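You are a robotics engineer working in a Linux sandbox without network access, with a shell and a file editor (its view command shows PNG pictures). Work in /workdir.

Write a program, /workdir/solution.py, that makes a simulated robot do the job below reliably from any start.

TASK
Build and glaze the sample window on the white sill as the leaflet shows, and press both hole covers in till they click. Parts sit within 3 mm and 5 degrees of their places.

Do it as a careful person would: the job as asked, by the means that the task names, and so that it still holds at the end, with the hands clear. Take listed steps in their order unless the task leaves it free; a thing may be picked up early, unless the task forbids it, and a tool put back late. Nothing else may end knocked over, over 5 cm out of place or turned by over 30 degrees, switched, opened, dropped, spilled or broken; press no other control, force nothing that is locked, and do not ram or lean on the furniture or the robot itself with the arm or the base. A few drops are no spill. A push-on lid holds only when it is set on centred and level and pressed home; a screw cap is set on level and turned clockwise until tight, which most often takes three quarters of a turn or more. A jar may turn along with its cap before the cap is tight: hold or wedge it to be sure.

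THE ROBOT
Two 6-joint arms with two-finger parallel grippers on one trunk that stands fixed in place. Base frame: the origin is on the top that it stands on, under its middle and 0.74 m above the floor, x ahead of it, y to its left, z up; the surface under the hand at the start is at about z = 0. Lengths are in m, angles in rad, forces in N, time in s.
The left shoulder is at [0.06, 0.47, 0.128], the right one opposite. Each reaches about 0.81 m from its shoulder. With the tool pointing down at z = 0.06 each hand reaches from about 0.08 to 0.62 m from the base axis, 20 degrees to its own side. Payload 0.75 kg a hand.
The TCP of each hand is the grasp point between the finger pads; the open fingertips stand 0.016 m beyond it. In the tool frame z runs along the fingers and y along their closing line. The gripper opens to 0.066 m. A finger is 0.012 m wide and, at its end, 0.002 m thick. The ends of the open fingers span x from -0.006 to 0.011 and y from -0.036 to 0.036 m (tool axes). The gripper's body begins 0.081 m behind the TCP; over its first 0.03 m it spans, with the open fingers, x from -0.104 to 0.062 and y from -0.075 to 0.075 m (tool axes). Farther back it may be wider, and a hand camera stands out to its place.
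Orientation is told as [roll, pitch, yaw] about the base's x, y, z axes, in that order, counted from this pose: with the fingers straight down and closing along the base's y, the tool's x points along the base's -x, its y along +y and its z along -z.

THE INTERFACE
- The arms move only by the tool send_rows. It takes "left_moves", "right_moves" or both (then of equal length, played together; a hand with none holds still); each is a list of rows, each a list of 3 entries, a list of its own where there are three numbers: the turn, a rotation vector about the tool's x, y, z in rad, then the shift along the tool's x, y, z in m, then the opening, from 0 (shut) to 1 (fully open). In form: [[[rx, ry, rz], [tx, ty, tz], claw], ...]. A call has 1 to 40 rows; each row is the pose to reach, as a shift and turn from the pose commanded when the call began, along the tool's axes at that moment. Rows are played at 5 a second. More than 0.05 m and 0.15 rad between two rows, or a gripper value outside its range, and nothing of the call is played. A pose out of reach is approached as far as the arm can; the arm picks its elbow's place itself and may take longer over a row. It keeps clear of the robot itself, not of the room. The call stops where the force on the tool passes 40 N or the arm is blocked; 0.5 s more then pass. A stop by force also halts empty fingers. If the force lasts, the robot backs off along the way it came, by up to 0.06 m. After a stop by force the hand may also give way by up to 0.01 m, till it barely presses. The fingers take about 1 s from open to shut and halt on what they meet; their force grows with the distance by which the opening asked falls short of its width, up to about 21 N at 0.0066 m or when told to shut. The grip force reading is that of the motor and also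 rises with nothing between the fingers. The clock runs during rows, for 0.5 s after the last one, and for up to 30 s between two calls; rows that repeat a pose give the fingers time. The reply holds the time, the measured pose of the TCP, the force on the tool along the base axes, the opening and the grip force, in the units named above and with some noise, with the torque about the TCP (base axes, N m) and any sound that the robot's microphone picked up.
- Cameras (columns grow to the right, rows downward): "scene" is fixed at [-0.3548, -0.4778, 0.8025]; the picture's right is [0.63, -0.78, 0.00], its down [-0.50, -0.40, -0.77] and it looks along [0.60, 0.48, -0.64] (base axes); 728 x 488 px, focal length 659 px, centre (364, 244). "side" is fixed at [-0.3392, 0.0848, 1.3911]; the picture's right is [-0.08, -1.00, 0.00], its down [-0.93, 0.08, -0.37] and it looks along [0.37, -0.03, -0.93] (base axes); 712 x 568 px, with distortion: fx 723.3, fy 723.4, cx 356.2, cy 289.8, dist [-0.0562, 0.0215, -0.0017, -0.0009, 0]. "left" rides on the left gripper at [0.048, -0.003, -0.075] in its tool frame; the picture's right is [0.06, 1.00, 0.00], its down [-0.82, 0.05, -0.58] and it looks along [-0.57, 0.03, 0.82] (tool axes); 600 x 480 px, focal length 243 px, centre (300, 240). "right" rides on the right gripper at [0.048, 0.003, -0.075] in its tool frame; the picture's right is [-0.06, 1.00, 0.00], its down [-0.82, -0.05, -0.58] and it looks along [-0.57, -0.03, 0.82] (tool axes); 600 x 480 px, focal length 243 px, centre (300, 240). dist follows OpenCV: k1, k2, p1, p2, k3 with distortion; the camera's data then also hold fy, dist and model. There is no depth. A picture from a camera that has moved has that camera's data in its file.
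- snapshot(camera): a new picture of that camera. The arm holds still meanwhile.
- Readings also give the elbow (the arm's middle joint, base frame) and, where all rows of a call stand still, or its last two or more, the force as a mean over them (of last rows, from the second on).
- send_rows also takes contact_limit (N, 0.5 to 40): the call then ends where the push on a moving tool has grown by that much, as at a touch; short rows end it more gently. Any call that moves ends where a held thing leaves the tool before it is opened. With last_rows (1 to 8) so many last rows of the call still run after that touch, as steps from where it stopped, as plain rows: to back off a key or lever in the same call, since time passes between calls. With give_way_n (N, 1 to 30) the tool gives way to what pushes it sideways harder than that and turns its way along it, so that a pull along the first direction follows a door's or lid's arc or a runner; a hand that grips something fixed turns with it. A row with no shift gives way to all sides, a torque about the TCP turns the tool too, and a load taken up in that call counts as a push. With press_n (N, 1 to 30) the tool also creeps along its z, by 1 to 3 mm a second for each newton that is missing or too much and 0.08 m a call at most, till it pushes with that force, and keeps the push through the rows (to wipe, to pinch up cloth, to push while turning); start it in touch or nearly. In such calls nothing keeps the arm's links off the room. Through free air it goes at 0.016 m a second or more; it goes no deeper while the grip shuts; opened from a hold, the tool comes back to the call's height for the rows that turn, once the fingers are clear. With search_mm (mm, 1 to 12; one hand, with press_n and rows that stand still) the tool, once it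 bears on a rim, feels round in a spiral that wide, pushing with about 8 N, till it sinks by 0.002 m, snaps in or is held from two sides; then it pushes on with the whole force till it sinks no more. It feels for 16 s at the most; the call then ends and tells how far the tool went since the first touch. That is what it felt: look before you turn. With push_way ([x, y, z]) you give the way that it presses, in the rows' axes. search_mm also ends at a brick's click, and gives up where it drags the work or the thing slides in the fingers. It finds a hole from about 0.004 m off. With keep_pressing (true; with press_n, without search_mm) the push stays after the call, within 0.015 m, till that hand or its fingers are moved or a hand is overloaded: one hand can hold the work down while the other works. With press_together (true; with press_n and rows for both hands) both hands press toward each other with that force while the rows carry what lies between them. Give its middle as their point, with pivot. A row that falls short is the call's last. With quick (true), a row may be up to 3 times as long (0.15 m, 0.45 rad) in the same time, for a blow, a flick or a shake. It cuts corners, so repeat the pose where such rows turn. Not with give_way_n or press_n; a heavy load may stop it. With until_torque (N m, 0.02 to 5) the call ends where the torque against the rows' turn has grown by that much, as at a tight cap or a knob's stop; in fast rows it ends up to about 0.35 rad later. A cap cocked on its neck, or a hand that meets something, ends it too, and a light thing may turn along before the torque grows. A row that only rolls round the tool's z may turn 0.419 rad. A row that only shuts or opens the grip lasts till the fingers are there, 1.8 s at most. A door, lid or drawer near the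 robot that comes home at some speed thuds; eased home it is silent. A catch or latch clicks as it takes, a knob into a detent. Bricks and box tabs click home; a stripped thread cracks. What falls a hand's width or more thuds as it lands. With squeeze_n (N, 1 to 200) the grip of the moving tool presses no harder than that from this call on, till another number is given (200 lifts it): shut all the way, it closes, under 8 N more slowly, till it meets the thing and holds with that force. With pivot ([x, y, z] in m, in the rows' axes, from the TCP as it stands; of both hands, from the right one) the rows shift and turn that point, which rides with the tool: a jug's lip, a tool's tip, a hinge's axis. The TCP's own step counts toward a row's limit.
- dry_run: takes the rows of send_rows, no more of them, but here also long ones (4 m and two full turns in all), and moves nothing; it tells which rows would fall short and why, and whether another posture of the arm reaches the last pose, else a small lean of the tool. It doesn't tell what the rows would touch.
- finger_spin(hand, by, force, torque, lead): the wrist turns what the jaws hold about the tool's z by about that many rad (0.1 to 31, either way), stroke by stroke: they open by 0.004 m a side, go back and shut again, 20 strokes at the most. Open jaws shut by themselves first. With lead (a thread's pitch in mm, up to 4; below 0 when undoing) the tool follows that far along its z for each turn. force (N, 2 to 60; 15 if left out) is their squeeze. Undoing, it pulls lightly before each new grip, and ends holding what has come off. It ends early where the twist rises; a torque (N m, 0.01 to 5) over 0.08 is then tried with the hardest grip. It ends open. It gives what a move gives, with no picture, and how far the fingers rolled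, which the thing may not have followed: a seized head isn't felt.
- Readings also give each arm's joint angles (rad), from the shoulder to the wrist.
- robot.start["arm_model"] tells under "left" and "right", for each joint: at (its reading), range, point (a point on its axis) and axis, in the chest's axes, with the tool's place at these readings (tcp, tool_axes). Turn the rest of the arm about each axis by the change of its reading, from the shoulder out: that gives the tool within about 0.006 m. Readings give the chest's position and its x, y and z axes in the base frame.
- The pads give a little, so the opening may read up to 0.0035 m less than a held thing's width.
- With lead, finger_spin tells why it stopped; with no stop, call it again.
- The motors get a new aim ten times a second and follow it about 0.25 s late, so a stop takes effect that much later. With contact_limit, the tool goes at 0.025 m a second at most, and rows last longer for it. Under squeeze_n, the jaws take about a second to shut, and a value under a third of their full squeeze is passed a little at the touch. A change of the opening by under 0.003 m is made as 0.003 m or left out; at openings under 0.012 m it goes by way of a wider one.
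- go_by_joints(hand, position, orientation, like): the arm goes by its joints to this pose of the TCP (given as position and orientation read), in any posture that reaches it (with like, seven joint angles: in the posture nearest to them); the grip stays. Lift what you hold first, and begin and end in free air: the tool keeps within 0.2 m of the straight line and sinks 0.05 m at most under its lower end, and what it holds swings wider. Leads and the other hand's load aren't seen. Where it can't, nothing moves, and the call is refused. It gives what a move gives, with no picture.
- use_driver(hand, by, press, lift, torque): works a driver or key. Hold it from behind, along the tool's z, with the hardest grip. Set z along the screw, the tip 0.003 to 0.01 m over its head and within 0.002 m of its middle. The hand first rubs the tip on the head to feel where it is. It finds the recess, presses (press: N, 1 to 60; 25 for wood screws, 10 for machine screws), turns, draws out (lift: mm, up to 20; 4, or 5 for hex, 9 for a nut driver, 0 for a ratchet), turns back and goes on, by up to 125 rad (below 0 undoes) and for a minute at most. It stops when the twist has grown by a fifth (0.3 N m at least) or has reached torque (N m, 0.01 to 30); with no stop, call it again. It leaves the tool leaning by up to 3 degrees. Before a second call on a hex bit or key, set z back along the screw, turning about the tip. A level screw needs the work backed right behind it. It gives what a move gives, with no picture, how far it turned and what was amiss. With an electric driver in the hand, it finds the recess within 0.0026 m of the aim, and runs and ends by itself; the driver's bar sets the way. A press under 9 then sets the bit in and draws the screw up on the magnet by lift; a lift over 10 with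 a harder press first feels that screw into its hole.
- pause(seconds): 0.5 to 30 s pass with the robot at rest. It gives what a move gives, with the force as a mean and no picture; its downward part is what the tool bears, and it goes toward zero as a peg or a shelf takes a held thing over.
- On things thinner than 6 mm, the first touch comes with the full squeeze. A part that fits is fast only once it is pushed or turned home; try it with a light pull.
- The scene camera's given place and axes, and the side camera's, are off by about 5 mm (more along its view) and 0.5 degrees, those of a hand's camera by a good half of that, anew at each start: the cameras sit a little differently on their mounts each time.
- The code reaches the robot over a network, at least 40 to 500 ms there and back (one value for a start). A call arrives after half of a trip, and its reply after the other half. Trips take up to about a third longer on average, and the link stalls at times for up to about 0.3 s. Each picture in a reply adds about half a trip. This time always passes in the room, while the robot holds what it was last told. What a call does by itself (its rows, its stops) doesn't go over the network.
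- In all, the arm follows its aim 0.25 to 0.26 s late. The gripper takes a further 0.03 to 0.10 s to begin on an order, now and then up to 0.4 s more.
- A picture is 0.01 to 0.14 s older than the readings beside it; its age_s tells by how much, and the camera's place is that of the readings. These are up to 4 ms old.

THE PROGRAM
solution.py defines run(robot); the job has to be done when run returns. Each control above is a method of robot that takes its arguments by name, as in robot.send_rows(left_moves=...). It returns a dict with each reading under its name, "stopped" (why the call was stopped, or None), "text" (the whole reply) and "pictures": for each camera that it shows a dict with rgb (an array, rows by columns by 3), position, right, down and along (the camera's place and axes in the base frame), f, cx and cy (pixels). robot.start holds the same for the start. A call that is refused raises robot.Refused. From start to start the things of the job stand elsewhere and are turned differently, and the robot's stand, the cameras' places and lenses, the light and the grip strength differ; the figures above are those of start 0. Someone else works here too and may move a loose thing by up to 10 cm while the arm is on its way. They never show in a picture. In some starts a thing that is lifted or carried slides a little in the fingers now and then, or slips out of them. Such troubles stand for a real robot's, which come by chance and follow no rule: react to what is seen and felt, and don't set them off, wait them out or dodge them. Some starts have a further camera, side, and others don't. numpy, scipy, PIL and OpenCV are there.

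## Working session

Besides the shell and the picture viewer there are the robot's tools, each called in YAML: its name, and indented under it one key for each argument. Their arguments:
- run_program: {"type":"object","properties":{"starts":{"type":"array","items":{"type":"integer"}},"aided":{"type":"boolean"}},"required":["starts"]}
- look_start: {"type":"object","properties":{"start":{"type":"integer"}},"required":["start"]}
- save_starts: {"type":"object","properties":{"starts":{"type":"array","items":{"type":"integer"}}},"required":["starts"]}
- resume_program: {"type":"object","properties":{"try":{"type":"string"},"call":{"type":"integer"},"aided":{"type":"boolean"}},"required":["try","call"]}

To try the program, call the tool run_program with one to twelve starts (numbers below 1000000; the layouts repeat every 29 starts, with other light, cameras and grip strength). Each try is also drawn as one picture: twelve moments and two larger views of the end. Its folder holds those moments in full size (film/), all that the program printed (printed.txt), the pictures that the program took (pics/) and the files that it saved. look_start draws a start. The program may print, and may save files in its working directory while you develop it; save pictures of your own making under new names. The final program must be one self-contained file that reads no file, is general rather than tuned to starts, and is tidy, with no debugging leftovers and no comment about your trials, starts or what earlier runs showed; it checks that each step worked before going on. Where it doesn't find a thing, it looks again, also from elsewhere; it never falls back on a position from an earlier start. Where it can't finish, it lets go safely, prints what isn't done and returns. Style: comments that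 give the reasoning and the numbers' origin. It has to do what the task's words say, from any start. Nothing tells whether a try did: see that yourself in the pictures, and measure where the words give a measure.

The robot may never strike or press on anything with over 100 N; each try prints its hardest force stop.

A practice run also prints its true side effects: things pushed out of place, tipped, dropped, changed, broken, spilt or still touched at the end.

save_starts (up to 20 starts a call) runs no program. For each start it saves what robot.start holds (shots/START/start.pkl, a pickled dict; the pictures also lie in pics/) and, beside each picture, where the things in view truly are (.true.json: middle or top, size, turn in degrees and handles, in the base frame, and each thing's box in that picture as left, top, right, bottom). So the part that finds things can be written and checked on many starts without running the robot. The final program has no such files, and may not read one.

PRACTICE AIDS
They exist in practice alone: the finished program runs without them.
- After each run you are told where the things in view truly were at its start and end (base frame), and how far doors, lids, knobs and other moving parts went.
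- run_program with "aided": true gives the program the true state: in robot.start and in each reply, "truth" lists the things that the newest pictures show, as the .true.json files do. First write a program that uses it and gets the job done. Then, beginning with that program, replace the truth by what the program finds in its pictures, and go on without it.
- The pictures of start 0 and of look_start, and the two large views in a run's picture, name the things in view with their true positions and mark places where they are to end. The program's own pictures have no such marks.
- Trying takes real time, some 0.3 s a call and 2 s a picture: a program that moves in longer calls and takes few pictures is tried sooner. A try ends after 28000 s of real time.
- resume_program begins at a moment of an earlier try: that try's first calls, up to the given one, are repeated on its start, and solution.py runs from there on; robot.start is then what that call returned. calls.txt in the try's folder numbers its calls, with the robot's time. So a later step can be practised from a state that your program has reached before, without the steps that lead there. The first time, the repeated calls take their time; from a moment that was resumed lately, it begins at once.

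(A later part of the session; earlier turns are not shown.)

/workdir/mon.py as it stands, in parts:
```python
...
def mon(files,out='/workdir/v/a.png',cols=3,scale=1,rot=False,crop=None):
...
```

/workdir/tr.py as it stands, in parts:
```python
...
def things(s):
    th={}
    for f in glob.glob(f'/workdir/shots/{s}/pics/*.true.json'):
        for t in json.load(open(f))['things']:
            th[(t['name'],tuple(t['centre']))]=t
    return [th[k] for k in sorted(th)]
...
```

```bash
cd /workdir; cat ef.py; cat msill.py; cat b2.py; cat b3.py; cat mon.py; cat lg.py; cat tr.py; cat geo.py; cat cal0.py
```

```text
import numpy as np, cv2
from scipy.spatial.transform import Rotation as Rot
def T4(R=np.eye(3),p=(0,0,0)):
    M=np.eye(4);M[:3,:3]=R;M[:3,3]=p;return M
def inv(M): return T4(M[:3,:3].T,-M[:3,:3].T@M[:3,3])
def tf(M,P): return P@M[:3,:3].T+M[:3,3]
def ex(v): return T4(Rot.from_rotvec(v[3:6]).as_matrix(),v[:3])
def lg_(M): return np.r_[M[:3,3],Rot.from_matrix(M[:3,:3]).as_rotvec()]
def camT(c):
    R=np.array([c['right'],c['down'],c['along']]).T; u,_,vt=np.linalg.svd(R); return T4(u@vt,c['position'])
def rect(x0,x1,y0,y1,z): P=[(x0,y0,z),(x1,y0,z),(x1,y1,z),(x0,y1,z)]; return [(P[i],P[(i+1)%4]) for i in range(4)]
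def loop(P): return [(P[i],P[(i+1)%len(P)]) for i in range(len(P))]
def verts(x0,x1,y0,y1,z0,z1): return [((x,y,z0),(x,y,z1)) for x in (x0,x1) for y in (y0,y1)]
def box(x0,x1,y0,y1,z0,z1): return [sorted((x0,x1)),sorted((y0,y1)),sorted((z0,z1))]
def hidden(P,C,B,eps=.15e-3):
    if len(B)==0: return np.zeros(len(P),bool)
    d=C-P; d=np.where(np.abs(d)<1e-9,1e-9,d)
    a=(B[None,:,:,0]+eps-P[:,None])/d[:,None]; b=(B[None,:,:,1]-eps-P[:,None])/d[:,None]
    t0=np.minimum(a,b).max(2); t1=np.maximum(a,b).min(2)
    return ((t1>t0)&(t1>0)&(t0<1)).any(1)
def pj(cam,X): return X[...,:2]/X[...,2:]*cam['f']+[cam['cx']-.5,cam['cy']-.5]
def samples(cam,M,E,B,step=4,mask=None):
    A=tf(M,E[:,0]);Bb=tf(M,E[:,1]); L=np.linalg.norm(E[:,1]-E[:,0],axis=1)*cam['f']/np.maximum(np.minimum(A[:,2],Bb[:,2]),.05)
    n=np.maximum((L/step).astype(int),1); e=np.repeat(np.arange(len(E)),n); t=np.concatenate([(np.arange(k)+.5)/k for k in n])
    P=E[e,0]+t[:,None]*(E[e,1]-E[e,0]); X=tf(M,P); uv=pj(cam,X); H,W=cam['rgb'].shape[:2]
    k=(X[:,2]>.02)&(uv[:,0]>3)&(uv[:,0]<W-4)&(uv[:,1]>3)&(uv[:,1]<H-4)
    e,t,P,uv=e[k],t[k],P[k],uv[k]
    k=~hidden(P,inv(M)[:3,3],B)
    if mask is not None: k&=~mask[uv[:,1].round().astype(int),uv[:,0].round().astype(int)]
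    e,t,P,uv=e[k],t[k],P[k],uv[k]
    d=pj(cam,tf(M,P+1e-3*(E[e,1]-E[e,0])))-uv; d/=np.linalg.norm(d,axis=1)[:,None]+1e-12
    return e,t,P,uv,np.c_[-d[:,1],d[:,0]]
def search(img,uv,n,r,thr=4):
    s=np.arange(-r-1,r+1.01,.5); tg=np.c_[n[:,1],-n[:,0]]; prof=0
    for o in (-1.5,-.5,.5,1.5):
        q=(uv[:,None]+s[None,:,None]*n[:,None]+o*tg[:,None]).astype(np.float32)
        prof=prof+cv2.remap(img,q[...,0],q[...,1],cv2.INTER_CUBIC,borderMode=cv2.BORDER_REPLICATE)/4
    g=np.sqrt((((prof[:,2:]-prof[:,:-2]))**2).mean(2)); s=s[1:-1]
    pk=(g[:,1:-1]>=g[:,:-2])&(g[:,1:-1]>g[:,2:])&(g[:,1:-1]>thr)
    sc=np.where(pk,np.sqrt(g[:,1:-1])*np.exp(-.5*(s[1:-1]/(r*.7))**2),0); j=sc.argmax(1)+1; i=np.arange(len(uv))
    a,b,c=g[i,j-1],g[i,j],g[i,j+1]; off=s[j]+.25*(a-c)/np.minimum(a-2*b+c,-1e-6)
    return off,np.where(sc.max(1)>0,b,0)
def fitpose(cam,M,E,B,mask=None,rs=(14,10,7,5,3,2,2),prior=(.02,.1)):
    img=cam['rgb'].astype(np.float32); M0=M
    for r in rs:
        e,t,P,uv,n=samples(cam,M,E,B,mask=mask); off,g=search(img,uv,n,r); tgt=uv+off[:,None]*n
        for it in range(4):
            X=tf(M,P); res=((pj(cam,X)-tgt)*n).sum(1); w=np.minimum(g/20,1)/(1+(res/(r*.25))**2)
            Jx=np.c_[n/X[:,2:],-(n*X[:,:2]).sum(1)/X[:,2]**2]*cam['f']; J=np.c_[Jx,np.cross(X,Jx)]
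            W=np.diag(1/np.repeat(prior,3)**2)*r*r
            d=np.linalg.solve(J.T@(J*w[:,None])+W,-J.T@(w*res)-W@lg_(M@inv(M0))); M=ex(d)@M
    return M,dict(e=e,t=t,tgt=tgt,n=n,g=g,res=res,w=w)
def draw(cam,M,E,B,sc=2,im=None,col=(255,0,255),step=1.5):
    if im is None: im=cv2.resize(cam['rgb'][...,::-1],None,fx=sc,fy=sc,interpolation=cv2.INTER_CUBIC)
    e,t,P,uv,n=samples(cam,M,E,B,step=step); q=((uv+.5)*sc-.5).round().astype(int); im[q[:,1],q[:,0]]=col
    return im
from ef import *
P0=dict(bl=220,bf=45,bb=45,bz=8,L=190,W=18,sz=38,r0=21,r1=160,rw=3,rz=5,s=178,sa=8.5,sb=14.5,c1=53,c2=127,ca=13.5,cb=11.5,cz=4,k0=120,k1=170,kx=38,kz=22,w0=120,w1=170,wx=38,wz=22,sd=20)
def sill(p):
    g=type('o',(),p); E=[];B=[]
    E+=rect(-g.bf,g.bb,-g.bl,g.bl,g.bz); B.append(box(-g.bf,g.bb,-g.bl,g.bl,-10,g.bz))
    E+=rect(-g.W,g.W,-g.L,g.L,g.bz)+verts(-g.W,g.W,-g.L,g.L,g.bz,g.sz)
    B.append(box(-g.W,g.W,-g.L,g.L,g.bz,g.sz-g.sd))
    cuts=sorted([(y-g.sa,y+g.sa,g.sb,g.sd) for y in(-g.s,0,g.s)]+[(y-g.ca,y+g.ca,g.cb,g.cz) for y in(-g.c2,-g.c1,g.c1,g.c2)])
    y=-g.L
    for a,b,w,d in cuts:
        B.append(box(-g.W,g.W,y,a,g.bz,g.sz)); y=b
        B+=[box(-g.W,-w,a-1,b+1,g.bz,g.sz),box(w,g.W,a-1,b+1,g.bz,g.sz),box(-g.W,g.W,a-1,b+1,g.bz,g.sz-d)]
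        E+=rect(-w,w,a,b,g.sz)
    B.append(box(-g.W,g.W,y,g.L,g.bz,g.sz))
    for sy in(-1,1):
        E+=[((-g.W,sy*g.L,g.sz),(g.W,sy*g.L,g.sz))]
        for sx in(-1,1):
            a,b=sx*g.W,sx*(g.W-g.rw)
            E+=rect(a,b,sy*g.r0,sy*g.r1,g.sz+g.rz)+verts(a,b,sy*g.r0,sy*g.r1,g.sz,g.sz+g.rz)+[((b,sy*g.r0,g.sz),(b,sy*g.r1,g.sz)),((a,sy*g.r1,g.sz),(a,sy*g.L,g.sz)),((a,0,g.sz),(a,sy*g.r0,g.sz))]
            B.append(box(a,b,sy*g.r0,sy*g.r1,g.sz-1,g.sz+g.rz))
        for x,y0,y1,z in((-g.kx,g.k0,g.k1,g.kz),(g.wx,g.w0,g.w1,g.wz)):
            a=np.sign(x)*g.W
            E+=rect(a,x,sy*y0,sy*y1,z)+rect(a,x,sy*y0,sy*y1,g.bz)+verts(a,x,sy*y0,sy*y1,g.bz,z); B.append(box(a-np.sign(x),x,sy*y0,sy*y1,g.bz-1,z))
    return np.array(E,float)/1e3,np.array(B,float)/1e3
def fmask(cam):
    v=cv2.GaussianBlur(cam['rgb'],(0,0),1).max(2)<62
    n,l=cv2.connectedComponents(v.astype(np.uint8)); keep=set(l[400:,:20].ravel())|set(l[400:,-20:].ravel())|set(l[270:330,:3].ravel())|set(l[270:330,-3:].ravel()); keep.discard(0)
    return cv2.dilate(np.isin(l,list(keep)).astype(np.uint8),np.ones((9,9)))>0
from cal0 import *; from mon import *; from bund import *
import sys
L,V=views('006_start0')
def fin(E,B): return np.array(E,float)/1e3,np.array(B,float)/1e3
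def post(sides):
  def f(p):
    g=type('o',(),p); H=g.H
    E=rect(-g.ia,g.ia,-g.ib,g.ib,H); B=[box(-g.a,-g.ia,-g.b,g.b,0,H),box(g.ia,g.a,-g.b,g.b,0,H),box(-g.a,g.a,g.ib,g.b,0,H),box(-g.a,g.a,-g.b,-g.ib,0,H)]
    x0=-g.l if -1 in sides else -g.a
    for y in(-g.b,g.b): E+=[((x0,y,H),(g.l,y,H)),((x0,y,0),(g.l,y,0)),((x0,y,0),(x0,y,H)),((g.l,y,0),(g.l,y,H))]
    for s in(-1,1):
        if s not in sides: E+=[((s*g.a,-g.b,z),(s*g.a,g.b,z)) for z in(0,H)]; continue
        E+=[((s*g.a,-g.gt,H),(s*g.a,g.gt,H))]
        for t in(-1,1):
            P=[(s*g.l,t*g.b,H),(s*g.l,t*g.gt,H),(s*g.l,t*g.gb,H-g.gh),(s*g.l,t*g.gb,0),(s*g.l,t*g.b,0)]
            E+=loop(P)[:-1]+[((s*g.a,t*g.gt,H),(s*g.l,t*g.gt,H)),((s*g.a,t*g.gb,H-g.gh),(s*g.l,t*g.gb,H-g.gh))]
            B+=[box(s*g.ia,s*g.l,t*g.gt,t*g.b,0,H),box(s*g.ia,s*g.l,t*g.gb,t*g.b,0,H-g.gh)]
    return fin(E,B)
  return f
def spig(p):
    g=type('o',(),p); E=rect(-g.a+g.c,g.a-g.c,-g.b+g.c2,g.b-g.c2,g.H)+rect(-g.a,g.a,-g.b,g.b,g.H-g.ch)+verts(-g.a,g.a,-g.b,g.b,g.ch,g.H-g.ch)
    E+=[((s*g.a,t*g.b,g.H-g.ch),(s*(g.a-g.c),t*(g.b-g.c2),g.H)) for s in(-1,1) for t in(-1,1)]+rect(-g.a,g.a,-g.b,g.b,g.cl)
    return fin(E,[box(-g.a,g.a,-g.b,g.b,g.cl,g.H-g.ch),box(-g.a+g.c,g.a-g.c,-g.b+g.c2,g.b-g.c2,0,g.H)])
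def block(p):
    g=type('o',(),p); S=[(-g.b,g.z0),(-g.b,g.H),(-g.gt,g.H),(-g.gb,g.H-g.gh),(-g.gb,g.fl),(g.gb,g.fl),(g.gb,g.H-g.gh),(g.gt,g.H),(g.b,g.H),(g.b,g.z0)]
    E=[((-g.a,y,z),(g.a,y,z)) for y,z in S]
    for x in(-g.a,g.a): E+=loop([(x,y,z) for y,z in S])
    B=[box(-g.a,g.a,-g.b,g.b,g.z0,g.fl)]+[box(-g.a,g.a,t*g.b,t*g.gt,g.z0,g.H) for t in(-1,1)]+[box(-g.a,g.a,t*g.b,t*g.gb,g.z0,g.H-g.gh) for t in(-1,1)]
    return fin(E,B)
ims=[]
def go(fn,p,c,yaw,fixed,maxd,zc):
    S=T4(Rz(np.radians(yaw)),c); cams=[];Ms=[];W=[]; E,B=fn(p)
    for v in V[14:]:
        Tc=truecam(v); M=inv(Tc)@S; X=tf(M,np.array([0,0,zc])); uv=pj(v['cam'],X)
        if X[2]<.03 or np.linalg.norm(X)>maxd or not(60<uv[0]<540 and 30<uv[1]<300) or fm(0)[int(uv[1]),int(uv[0])]: continue
        M,inf=fitpose(v['cam'],M,E,B,fm(0),rs=(12,10,7,5,3),prior=(.004,.01)); cams.append(v['cam']);Ms.append(M);W.append(Tc)
    p,Ms,rr=bundle(fn,p,cams,Ms,[fm(0)]*len(Ms),fixed=fixed,rs=(4,3,3,2,2),verbose=False)
    print(len(cams),np.round(rr,2),{k:round(float(v),2) for k,v in p.items()}); print(np.round(np.median([lg_(w@M) for w,M in zip(W,Ms)],0)*1e3,1))
    E,B=fn(p)
    for k in (0,len(Ms)//2,len(Ms)-1):
        im=draw(cams[k],Ms[k],E,B,3,step=1.5); uv=(pj(cams[k],tf(Ms[k],np.array([0,0,zc])))*3).astype(int)+200; im=cv2.copyMakeBorder(im,200,200,200,200,0); ims.append(im[uv[1]-200:uv[1]+200,uv[0]-200:uv[0]+200])
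if __name__=='__main__':
    pp=dict(a=11.8,b=18,ia=8.2,ib=14.2,l=20.5,gt=6.5,gb=3.5,gh=6,H=104)
    go(post([1]),pp,[.268+.004,-.239+.002,0],-155,('b',),.2,.085)
    go(post([1,-1]),pp,[.334,-.336,0],20,('b',),.2,.085)
    go(spig,dict(a=7.9,b=13.9,c=2,c2=2,ch=3,cl=3,H=46),[.357,-.102,0],-64,('H',),.16,.03)
    go(block,dict(a=13,b=11,H=18,gt=6.5,gb=3.5,gh=5,fl=7,z0=0),[.369,.104,0],-86,('a',),.17,.01)
    mon(ims,cols=4,rot=True)
from cal0 import *; from mon import *; from bund import *
import tr
np.set_printoptions(precision=2,suppress=True,linewidth=200)
L,V=views('006_start0')
MT={'left':ex(np.array([47.6,-2.8,-75.5,-490.1,-461.6,1459.2])/1e3),'right':ex(np.array([47.6,2.8,-75.5,-469.1,-498.1,1574.])/1e3)}
def fingers(x,gap):
    A,B,C,D=x.reshape(4,3); E=[]
    for s in (-1,1):
        f=lambda P:np.array([P[0],s*(P[1]+gap/2),P[2]])
        E+=[(f(A),f(B)),(f(B),f(C)),(f(A),f(D))]
    return np.array(E)
x=np.array([.008,0.001,.016,-.005,0,.016,-.008,0.002,-.05,.014,.02,-.025]); x00=x.copy()
data=[(V[k]['h'],0,V[k]['cam'],V[k]['read'][V[k]['h']+'_finger_gap']) for k in (0,1,2,3,7,8,9,10)]
data+=[(h,s,tr.start(s)['pictures'][h],.0659) for s in range(1,29) for h in('left','right')]
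keys=sorted({d[:2] for d in data}); m={k:np.zeros(6) for k in keys}; NB=np.zeros((0,3,2))
def darksearch(cam,uv,n,r,sgn):
    g=np.log(cam['rgb'].astype(np.float32).mean(2)+15); s=np.arange(-r-2,r+2.01,.5); tg=np.c_[n[:,1],-n[:,0]]; prof=0
    for o in (-1.5,-.5,.5,1.5):
        q=(uv[:,None]+s[None,:,None]*n[:,None]+o*tg[:,None]).astype(np.float32); prof=prof+cv2.remap(g,q[...,0],q[...,1],1,borderMode=1)/4
    d=(prof[:,2:]-prof[:,:-2])*sgn[:,None]; s=s[1:-1]; j=d[:,1:-1].argmax(1)+1; i=np.arange(len(uv)); a,b,c=d[i,j-1],d[i,j],d[i,j+1]
    return s[j]+np.clip(.25*(a-c)/np.minimum(a-2*b+c,-1e-6),-.5,.5),b
SG=np.array([-1,-1,1,1,1,-1])
for r in (14,10,6,4,3,2,2):
    obs=[]
    for h,s,cam,gap in data:
        M=inv(ex(m[h,s])@MT[h]); e,t,P,uv,n=samples(cam,M,fingers(x,gap),NB,step=3); off,g=darksearch(cam,uv,n,r,SG[e]); obs.append((e,t,uv+off[:,None]*n,n,np.clip(g/.15,0,1)))
    for it in range(3):
        N=12+6*len(keys); H=np.zeros((N,N)); b=np.zeros(N); rr=[]
        for (h,s,cam,gap),(e,t,tgt,n,g) in zip(data,obs):
            def f(z):
                E=fingers(z[:12],gap); return ((pj(cam,tf(inv(ex(z[12:])@MT[h]),E[e,0]+t[:,None]*(E[e,1]-E[e,0])))-tgt)*n).sum(1)
            z=np.r_[x,m[h,s]]; res=f(z); J=np.array([(f(z+1e-6*np.eye(18)[i])-res)/1e-6 for i in range(18)]).T; w=g/(1+(res/(r*.25))**2)*.2
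            ii=np.r_[0:12,12+6*keys.index((h,s))+np.arange(6)]; H[np.ix_(ii,ii)]+=J.T@(J*w[:,None]); b[ii]-=J.T@(w*res); rr.append(np.sqrt((w*res**2).sum()/w.sum()))
        pw=np.r_[np.full(12,1/.004**2),np.tile([1/.002**2]*3+[1/.005**2]*3,len(keys))]; pw[[8,11]]=1e12
        d=np.linalg.solve(H+np.diag(pw),b-pw*np.r_[x-x00,np.concatenate([m[k] for k in keys])]); x=x+d[:12]
        for i,k in enumerate(keys): m[k]=m[k]+d[12+6*i:18+6*i]
    print(r,np.mean(rr).round(2),np.max(rr).round(2),x*1e3)
A=np.array([m[k] for k in keys])*1e3; print(A.mean(0),A.std(0),m['left',0]*1e3,m['right',0]*1e3)
A=np.array([lg_(inv(MT[k[0]])@ex(m[k])@MT[k[0]]) for k in keys])*1e3; print('cam frame',A.mean(0),A.std(0),np.abs(A).max(0),A[0],A[29])
mon([draw(c,inv(ex(m[h,s])@MT[h]),fingers(x,g),NB,1.2)[150:] for h,s,c,g in (data[2],data[7],data[20],data[31])],cols=2)
import sys,cv2,numpy as np
def mon(files,out='/workdir/v/a.png',cols=3,scale=1,rot=False,crop=None):
    ims=[]
    for f in files:
        i=cv2.imread(f) if isinstance(f,str) else f.copy()
        if crop: i=i[crop[1]:crop[3],crop[0]:crop[2]]
        if rot: i=cv2.rotate(i,cv2.ROTATE_180)
        if scale!=1: i=cv2.resize(i,None,fx=scale,fy=scale,interpolation=cv2.INTER_CUBIC if scale>1 else cv2.INTER_AREA)
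        if isinstance(f,str): cv2.putText(i,f.split('/')[-1][:-4],(3,14),0,.5,(0,255,255),1)
        ims.append(i)
    H=max(i.shape[0] for i in ims);W=max(i.shape[1] for i in ims)
    ims=[cv2.copyMakeBorder(i,0,H-i.shape[0],0,W-i.shape[1],0) for i in ims]
    cols=min(cols,len(ims))
    while len(ims)%cols: ims.append(ims[0]*0)
    cv2.imwrite(out,np.vstack([np.hstack(ims[i:i+cols]) for i in range(0,len(ims),cols)]))
import pickle,numpy as np
from base import *
def views(run):
    L=pickle.load(open(f'/workdir/runs/{run}/log.pkl','rb')); last=L[0][2]; out=[]
    for i,e in enumerate(L):
        r=e[2]
        if 'left_position' in r: last=r
        if e[0]=='snapshot':
            c=e[1]['camera']; out.append(dict(cam=r['pictures'][c],h=c,read=last,cmd=e[3],i=i,truth=r.get('truth')))
    return L,out
import pickle,json,glob,numpy as np
def things(s):
    th={}
    for f in glob.glob(f'/workdir/shots/{s}/pics/*.true.json'):
        for t in json.load(open(f))['things']:
            th[(t['name'],tuple(t['centre']))]=t
    return [th[k] for k in sorted(th)]
def start(s): return pickle.load(open(f'/workdir/shots/{s}/start.pkl','rb'))
import numpy as np, cv2
def proj(cam,P):
    P=np.asarray(P,float); d=P-np.array(cam['position'])
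    x=d@np.array(cam['right']); y=d@np.array(cam['down']); z=d@np.array(cam['along'])
    x=x/z;y=y/z
    if 'dist' in cam:
        k1,k2,p1,p2,k3=cam['dist']; r=x*x+y*y; g=1+k1*r+k2*r*r+k3*r**3
        x,y=x*g+2*p1*x*y+p2*(r+2*x*x),y*g+p1*(r+2*y*y)+2*p2*x*y
    return np.stack([cam['cx']+cam['f']*x,cam['cy']+cam.get('fy',cam['f'])*y],-1)
def ortho(cam,z=0,x=(-.1,.7),y=(-.7,.7),res=.002):
    X,Y=np.meshgrid(np.arange(x[1],x[0],-res),np.arange(y[1],y[0],-res),indexing='ij')
    uv=proj(cam,np.stack([X,Y,X*0+z],-1)).astype(np.float32)-.5
    return cv2.remap(cam['rgb'],uv[...,0],uv[...,1],cv2.INTER_LINEAR)
from lg import *; from ef import *
CAL={'left':(np.array([7.37,-1.62,-2.75,-21.69,5.93,-8.12])/1e3,np.array([-2.47,-.94,1.91,5.2,6.09,-5.36])/1e3,np.array([47.57,-2.88,-74.68,-489.99,-461.78,1459.12])/1e3),
'right':(np.array([14.07,2.49,-.38,-24.99,-14.65,-35.])/1e3,np.array([.8,-1.57,3.67,3.87,20.27,-20.36])/1e3,np.array([48.3,2.59,-76.39,-469.02,-498.51,1573.6])/1e3)}
def truecam(v):
    h=v['h']; dq,dm,m=CAL[h]; Tt=camT(v['cam'])@inv(ex(m)); p,R=fk(h,ik(h,Tt[:3,3],Tt[:3,:3])+dq); return T4(R,p)@ex(m)@ex(dm)
def fm(c):
    m=np.zeros((480,600),np.uint8)
    for sg in (0,1):
        P=np.array([[0,250],[0,480],[140,480],[225,205],[215,180],[0,250]])
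        if sg: P[:,0]=600-P[:,0]
        cv2.fillPoly(m,[P],1)
    return cv2.dilate(m,np.ones((25,25)))>0
```

View /workdir/start0/pics/000_scene.png

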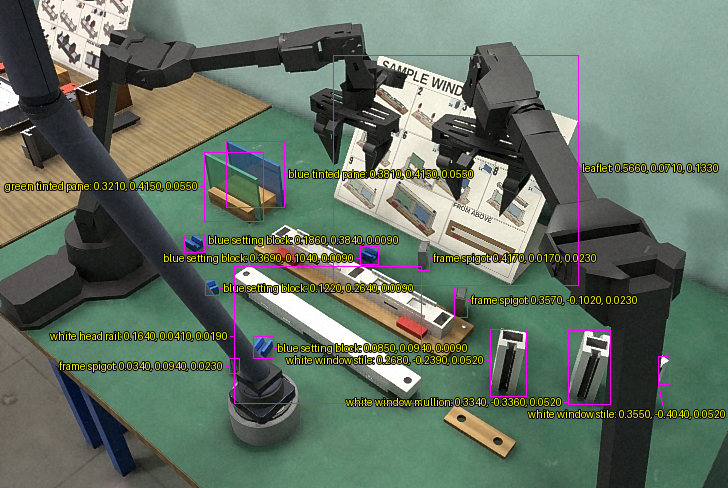

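View /workdir/start0/pics/000_side.png

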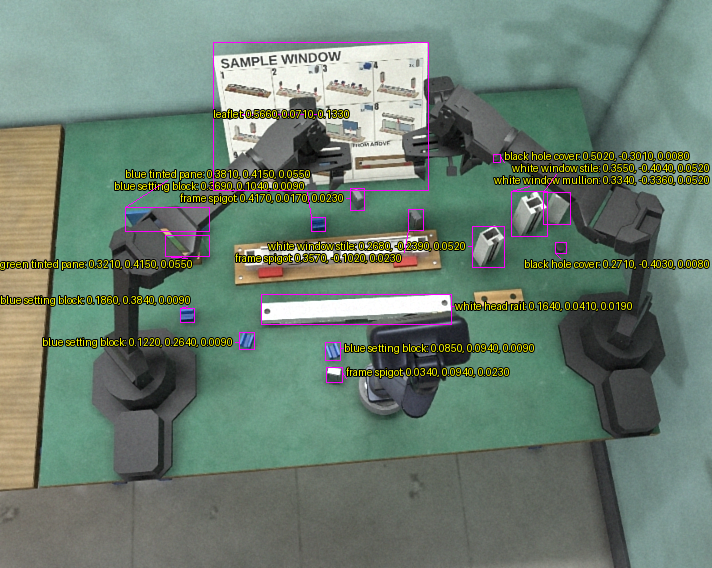

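```bash
cd /workdir; ls runs; ls v | head -50; cat runs/007_start0/printed.txt | cut -c1-260 | head -90; python -c "
import tr
for t in tr.things(0): print(t)
"
```

```text
003_start11
004_start0
005_start0
006_start0
007_start0
a.png
b.png
scene_0.png
scene_12.png
scene_18.png
scene_24.png
scene_6.png
side_0.png
side_12.png
side_18.png
side_24.png
side_6.png
/workdir/runs/007_start0 True
settle [[0.5, 1.6, 5.6], [0.2, 1.0, 0.0], [0.2, 1.0, -0.2]] [ 0.16  0.95 -0.18  0.27 -3.39  2.6 ]
settle [[1.0, 0.9, 2.2], [-0.1, -0.1, -0.6]] [-0.07 -0.14 -0.61  2.    1.97 -2.54]
shut [-0.07 -0.44 -1.51] [ 0.15  0.05 25.86] F [1.7, 1.6, 5.8] gap 0.015 21.1  
lifted [ 356.24 -106.16  102.65] [-1.23  2.8  25.65] F [-3.7, -4.6, -1.2] gap 0.0 16.2 stopped in row 4 (right hand): the held thing left the tool; the commanded pose is now the measured one ['stopped in row 4 (right hand): the held thing left the tool; the co
settle [[0.7, 2.1, 5.9], [0.3, 0.4, -1.1]] [ 0.26  0.36 -1.11 -0.86 -2.61 -0.86]
settle [[0.9, 1.2, 2.0], [0.4, 0.3, 0.1], [-0.5, -0.6, -1.5], [-0.5, -0.7, -1.7], [-0.7, -0.9, -1.7], [-1.6, -2.1, -1.6], [-1.2, -1.6, -1.2], [-0.1, -0.1, -1.3]] [ 0.21  0.66 -0.73  1.43  1.45 -0.27]
  down [0.66 1.31 1.59] [ 0.3  -0.16 -0.01] F [-2.3, -3.1, 1.1] gap 0.0 16.5  
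  down [2.23 2.74 1.52] [ 0.74 -0.47 -0.01] F [-0.4, 0.6, 1.6] gap 0.0 16.3  
  down [2.69 4.16 0.93] [ 1.13 -0.67 -0.01] F [1.0, 0.3, 4.5] gap 0.0 16.8  
  down [ 2.48  3.96 -2.47] [ 1.02 -0.66  0.  ] F [1.5, 1.5, 5.1] gap 0.0 16.6  
  down [ 2.77  3.96 -5.47] [ 1.02 -0.65  0.01] F [1.0, 1.3, 5.4] gap 0.0 16.7  
  down [ 2.55  3.97 -8.27] [ 1.13 -0.66  0.02] F [0.6, 0.9, 4.0] gap 0.0 16.7  
  down [  2.73   3.97 -10.47] [ 1.14 -0.65  0.03] F [1.7, 2.3, 4.6] gap 0.0 16.6  
  down [  2.92   3.88 -13.67] [ 1.02 -0.64  0.16] F [1.5, 1.4, 4.8] gap 0.0 16.6  
  down [  3.2    3.88 -17.17] [ 1.02 -0.64  0.17] F [0.4, 1.8, 4.1] gap 0.0 16.6  
  down [  3.08   3.99 -20.07] [ 1.03 -0.63  0.18] F [1.0, 1.8, 5.8] gap 0.0 16.3  
  down [  3.27   3.99 -22.67] [ 1.03 -0.63  0.19] F [1.4, 2.3, 4.0] gap 0.0 16.5  
  down [  3.05   3.7  -25.77] [ 1.03 -0.63  0.09] F [1.2, 1.6, 4.6] gap 0.0 16.4  
  down [  3.62   4.41 -28.87] [ 1.03 -0.62  0.21] F [1.2, 2.0, 4.7] gap 0.0 16.3  
  down [  3.4    4.21 -31.97] [ 1.15 -0.62  0.23] F [0.5, 1.8, 4.9] gap 0.0 16.7  
  down [  3.38   4.42 -34.87] [ 1.04 -0.61  0.24] F [0.9, 1.6, 4.5] gap 0.0 16.4  
eased [  0.99   0.05 -34.63] [-0.12  0.15  0.23] F [-2.6, -3.5, -4.5] gap 0.0 16.6  
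open [  1.    -0.15 -34.33] [-0.24  0.15  0.23] F [-0.7, -1.2, -7.5] gap 0.011 0.0  
[]
settle [[0.8, 1.1, 4.5], [0.4, 0.8, 0.6], [-0.6, -1.0, -1.8]] [-0.64 -0.99 -1.84 -5.99  2.52 -0.06]
settle [[0.2, 0.1, 1.0]] [ 0.19  0.11  0.97 -5.58  0.93  1.12]
shut [ 0.57  0.62 -0.32] [-0.27  0.13 25.07] F [4.3, 4.3, 10.0] gap 0.0355 20.6  
lifted [ 272.09 -238.68  232.65] [-0.96  2.3  25.28] F [-0.4, 1.8, -7.8] gap 0.0355 21.1  
Traceback (most recent call last):
  File "solution.py", line 115, in run
    s.pick(h,(.2717,-.2372),.104-.002,T(-155+180),.036,hi=.24); show(.25)
                                                                ~~~~^^^^^
  File "solution.py", line 112, in show
    R=s.true(h)[1]; s.up(h,z); s.go(h,[.2,0.03,z],T(20)); s.snap('left'); s.go(h,[.2,0.03,z],T(100)); s.snap('left')
                               ~~~~^^^^^^^^^^^^^^^^^^^^^
  File "solution.py", line 75, in go
    k.setdefault('quiet',True); return s.move(h,*s.rd(h,p,R),**k)
                                                 ~~~~^^^^^^^
  File "solution.py", line 73, in rd
    p,R=fk(h,ik(h,np.array(p,float),R)-DQ[h]); return p-BIAS[h],R
             ~~~~~~~~~~~~~~~~~~~~~~~~~^~~~~~
TypeError: unsupported operand type(s) for -: 'NoneType' and 'float'
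{'name': 'black hole cover', 'centre': [0.271, -0.403, 0.008], 'size': [0.021, 0.021, 0.016], 'yaw': 27.0, 'tilt': 0, 'foot_top_z': [0.0, 0.016]}
{'name': 'black hole cover', 'centre': [0.502, -0.301, 0.008], 'size': [0.021, 0.021, 0.016], 'yaw': 136.0, 'tilt': 0, 'foot_top_z': [0.0, 0.016], 'box': [0, 228, 12, 238]}
{'name': 'blue setting block', 'centre': [0.085, 0.094, 0.009], 'size': [0.026, 0.022, 0.018], 'yaw': 15.0, 'tilt': 0, 'foot_top_z': [0.0, 0.018]}
{'name': 'blue setting block', 'centre': [0.122, 0.264, 0.009], 'size': [0.026, 0.022, 0.018], 'yaw': -21.0, 'tilt': 0, 'foot_top_z': [0.0, 0.018]}
{'name': 'blue setting block', 'centre': [0.186, 0.384, 0.009], 'size': [0.026, 0.022, 0.018], 'yaw': 89.0, 'tilt': 0, 'foot_top_z': [0.0, 0.018]}
{'name': 'blue setting block', 'centre': [0.369, 0.104, 0.009], 'size': [0.026, 0.022, 0.018], 'yaw': -86.0, 'tilt': 0, 'foot_top_z': [0.0, 0.018], 'box': [282, 150, 305, 173]}
{'name': 'blue tinted pane', 'centre': [0.381, 0.415, 0.055], 'size': [0.151, 0.006, 0.098], 'yaw': -90.0, 'tilt': 0, 'foot_top_z': [0.006, 0.104], 'box': [478, 181, 600, 227]}
{'name': 'frame spigot', 'centre': [0.034, 0.094, 0.023], 'size': [0.016, 0.028, 0.046], 'yaw': 165.0, 'tilt': 0, 'foot_top_z': [0.0, 0.046]}
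{'name': 'frame spigot', 'centre': [0.357, -0.102, 0.023], 'size': [0.016, 0.028, 0.046], 'yaw': -64.0, 'tilt': 0, 'foot_top_z': [0.0, 0.046], 'box': [72, 120, 129, 159]}
{'name': 'frame spigot', 'centre': [0.417, 0.017, 0.023], 'size': [0.016, 0.028, 0.046], 'yaw': -64.0, 'tilt': 0, 'foot_top_z': [0.0, 0.046], 'box': [210, 180, 235, 214]}
{'name': 'green tinted pane', 'centre': [0.321, 0.415, 0.055], 'size': [0.151, 0.006, 0.098], 'yaw': -90.0, 'tilt': 0, 'foot_top_z': [0.006, 0.104], 'box': [503, 130, 600, 159]}
{'name': 'leaflet', 'centre': [0.566, 0.071, 0.133], 'size': [0.42, 0.193, 0.265], 'yaw': -90.0, 'tilt': 0, 'foot_top_z': [0.0, 0.265], 'box': [42, 227, 457, 480]}
{'name': 'white head rail', 'centre': [0.164, 0.041, 0.019], 'size': [0.38, 0.036, 0.037], 'yaw': -92.0, 'tilt': 0, 'foot_top_z': [0.0, 0.037]}
{'name': 'white window mullion', 'centre': [0.334, -0.336, 0.052], 'size': [0.041, 0.036, 0.104], 'yaw': 20.0, 'tilt': 0, 'foot_top_z': [0.0, 0.104]}
{'name': 'white window stile', 'centre': [0.268, -0.239, 0.052], 'size': [0.032, 0.036, 0.104], 'yaw': -155.0, 'tilt': 0, 'foot_top_z': [0.0, 0.104]}
{'name': 'white window stile', 'centre': [0.355, -0.404, 0.052], 'size': [0.032, 0.036, 0.104], 'yaw': -111.0, 'tilt': 0, 'foot_top_z': [0.0, 0.104]}
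```

```bash
cd /workdir; ls runs/004_start0/pics runs/003_start11/pics | head -60; cat runs/004_start0/printed.txt | cut -c1-200 | head; cat e1.py | head -40
```

```text
runs/003_start11/pics:
000_left.json
000_left.png
000_right.json
000_right.png
000_scene.json
000_scene.png
000_side.json
000_side.png

runs/004_start0/pics:
000_left.json
000_left.png
000_right.json
000_right.png
000_scene.json
000_scene.png
000_side.json
000_side.png
003_left.json
003_left.png
006_left.json
006_left.png
008_left.json
008_left.png
010_left.json
010_left.png
013_left.json
013_left.png
015_left.json
015_left.png
017_left.json
017_left.png
021_left.json
021_left.png
023_left.json
023_left.png
026_left.json
026_left.png
028_left.json
028_left.png
030_left.json
030_left.png
033_left.json
033_left.png
035_left.json
035_left.png
038_right.json
038_right.png
040_right.json
040_right.png
044_right.json
044_right.png
046_right.json
046_right.png
['Refused', 'start']
dict_keys(['stopped', 'text', 'time', 'left_position', 'left_orientation', 'left_contact_force', 'left_wrist_torque', 'left_finger_gap', 'left_gripper_force', 'left_joint angles', 'left_elbow', 'right
right cmd [ 0.3  -0.35  0.28] err mm [ 1.7  0.5 -1.3] deg [ 0.4   0.17 -0.12] F [8.6, 4.6, 3.5] None [] t 2.5
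time: 2.5
left_position: [0.335, 0.1097, 0.2273]
left_orientation: [0.014, 0.01, -0.006]
left_contact_force: [-3.7, 4.5, -3.1]
left_wrist_torque: [-0.22, -0.17, 0.01]
left_finger_gap: 0.0659
left_gripper_force: 0.0
def run(robot):
    s=Rob(robot)
    print([a for a in dir(robot) if not a.startswith('_')])
    print(robot.start.keys())
    try:
        r=s.move('right',[0.3,-0.35,0.28],rpy2R([0,0,0])); print(r['text']); print(r.keys())
        # leaflet
        r=s.move('left',[0.36,0.07,0.24],rpy2R([0,-0.35,0])); r=s.snap('left'); print(r['text'],r.keys())
        for y in (0.17,0.07,-0.03):
            s.move('left',[0.47,y,0.22],rpy2R([0,-0.25,0])); s.snap('left')
            s.move('left',[0.42,y,0.15],rpy2R([0,-0.25,0])); s.snap('left')
        s.move('left',[0.35,0.1,0.2],rpy2R([0,0,0]))
        for y in (0.22,0.14,0.05,-0.03):
            s.move('left',[0.30,y,0.09],rpy2R([0,0,0])); s.snap('left')
        s.move('left',[0.30,0.05,0.16],rpy2R([0,0,0])); s.snap('left')
        s.move('left',[0.30,0.25,0.25],rpy2R([0,0,0])); s.snap('left')
        s.move('left',[0.39,0.415,0.16],rpy2R([0,0,0])); s.snap('left')
        s.move('right',[0.29,-0.239,0.15],rpy2R([0,0,0])); s.snap('right')
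        s.move('right',[0.35,-0.336,0.15],rpy2R([0,0,0])); s.snap('right')
        s.move('right',[0.37,-0.102,0.15],rpy2R([0,0,0]))
        s.move('right',[0.37,-0.102,0.08],rpy2R([0,0,0])); s.snap('right')
        s.move('right',[0.19,-0.13,0.08],rpy2R([0,0,0])); s.snap('right')
        s.move('right',[0.19,-0.13,0.2],rpy2R([0,0,0]))
    finally: s.save()
```

```bash
cd /workdir; python -c "
from mon import *
mon(['runs/004_start0/pics/%03d_left.png'%i for i in (3,6,8,10,13,15)],cols=3,rot=True)"
```

```text
(no output)
```

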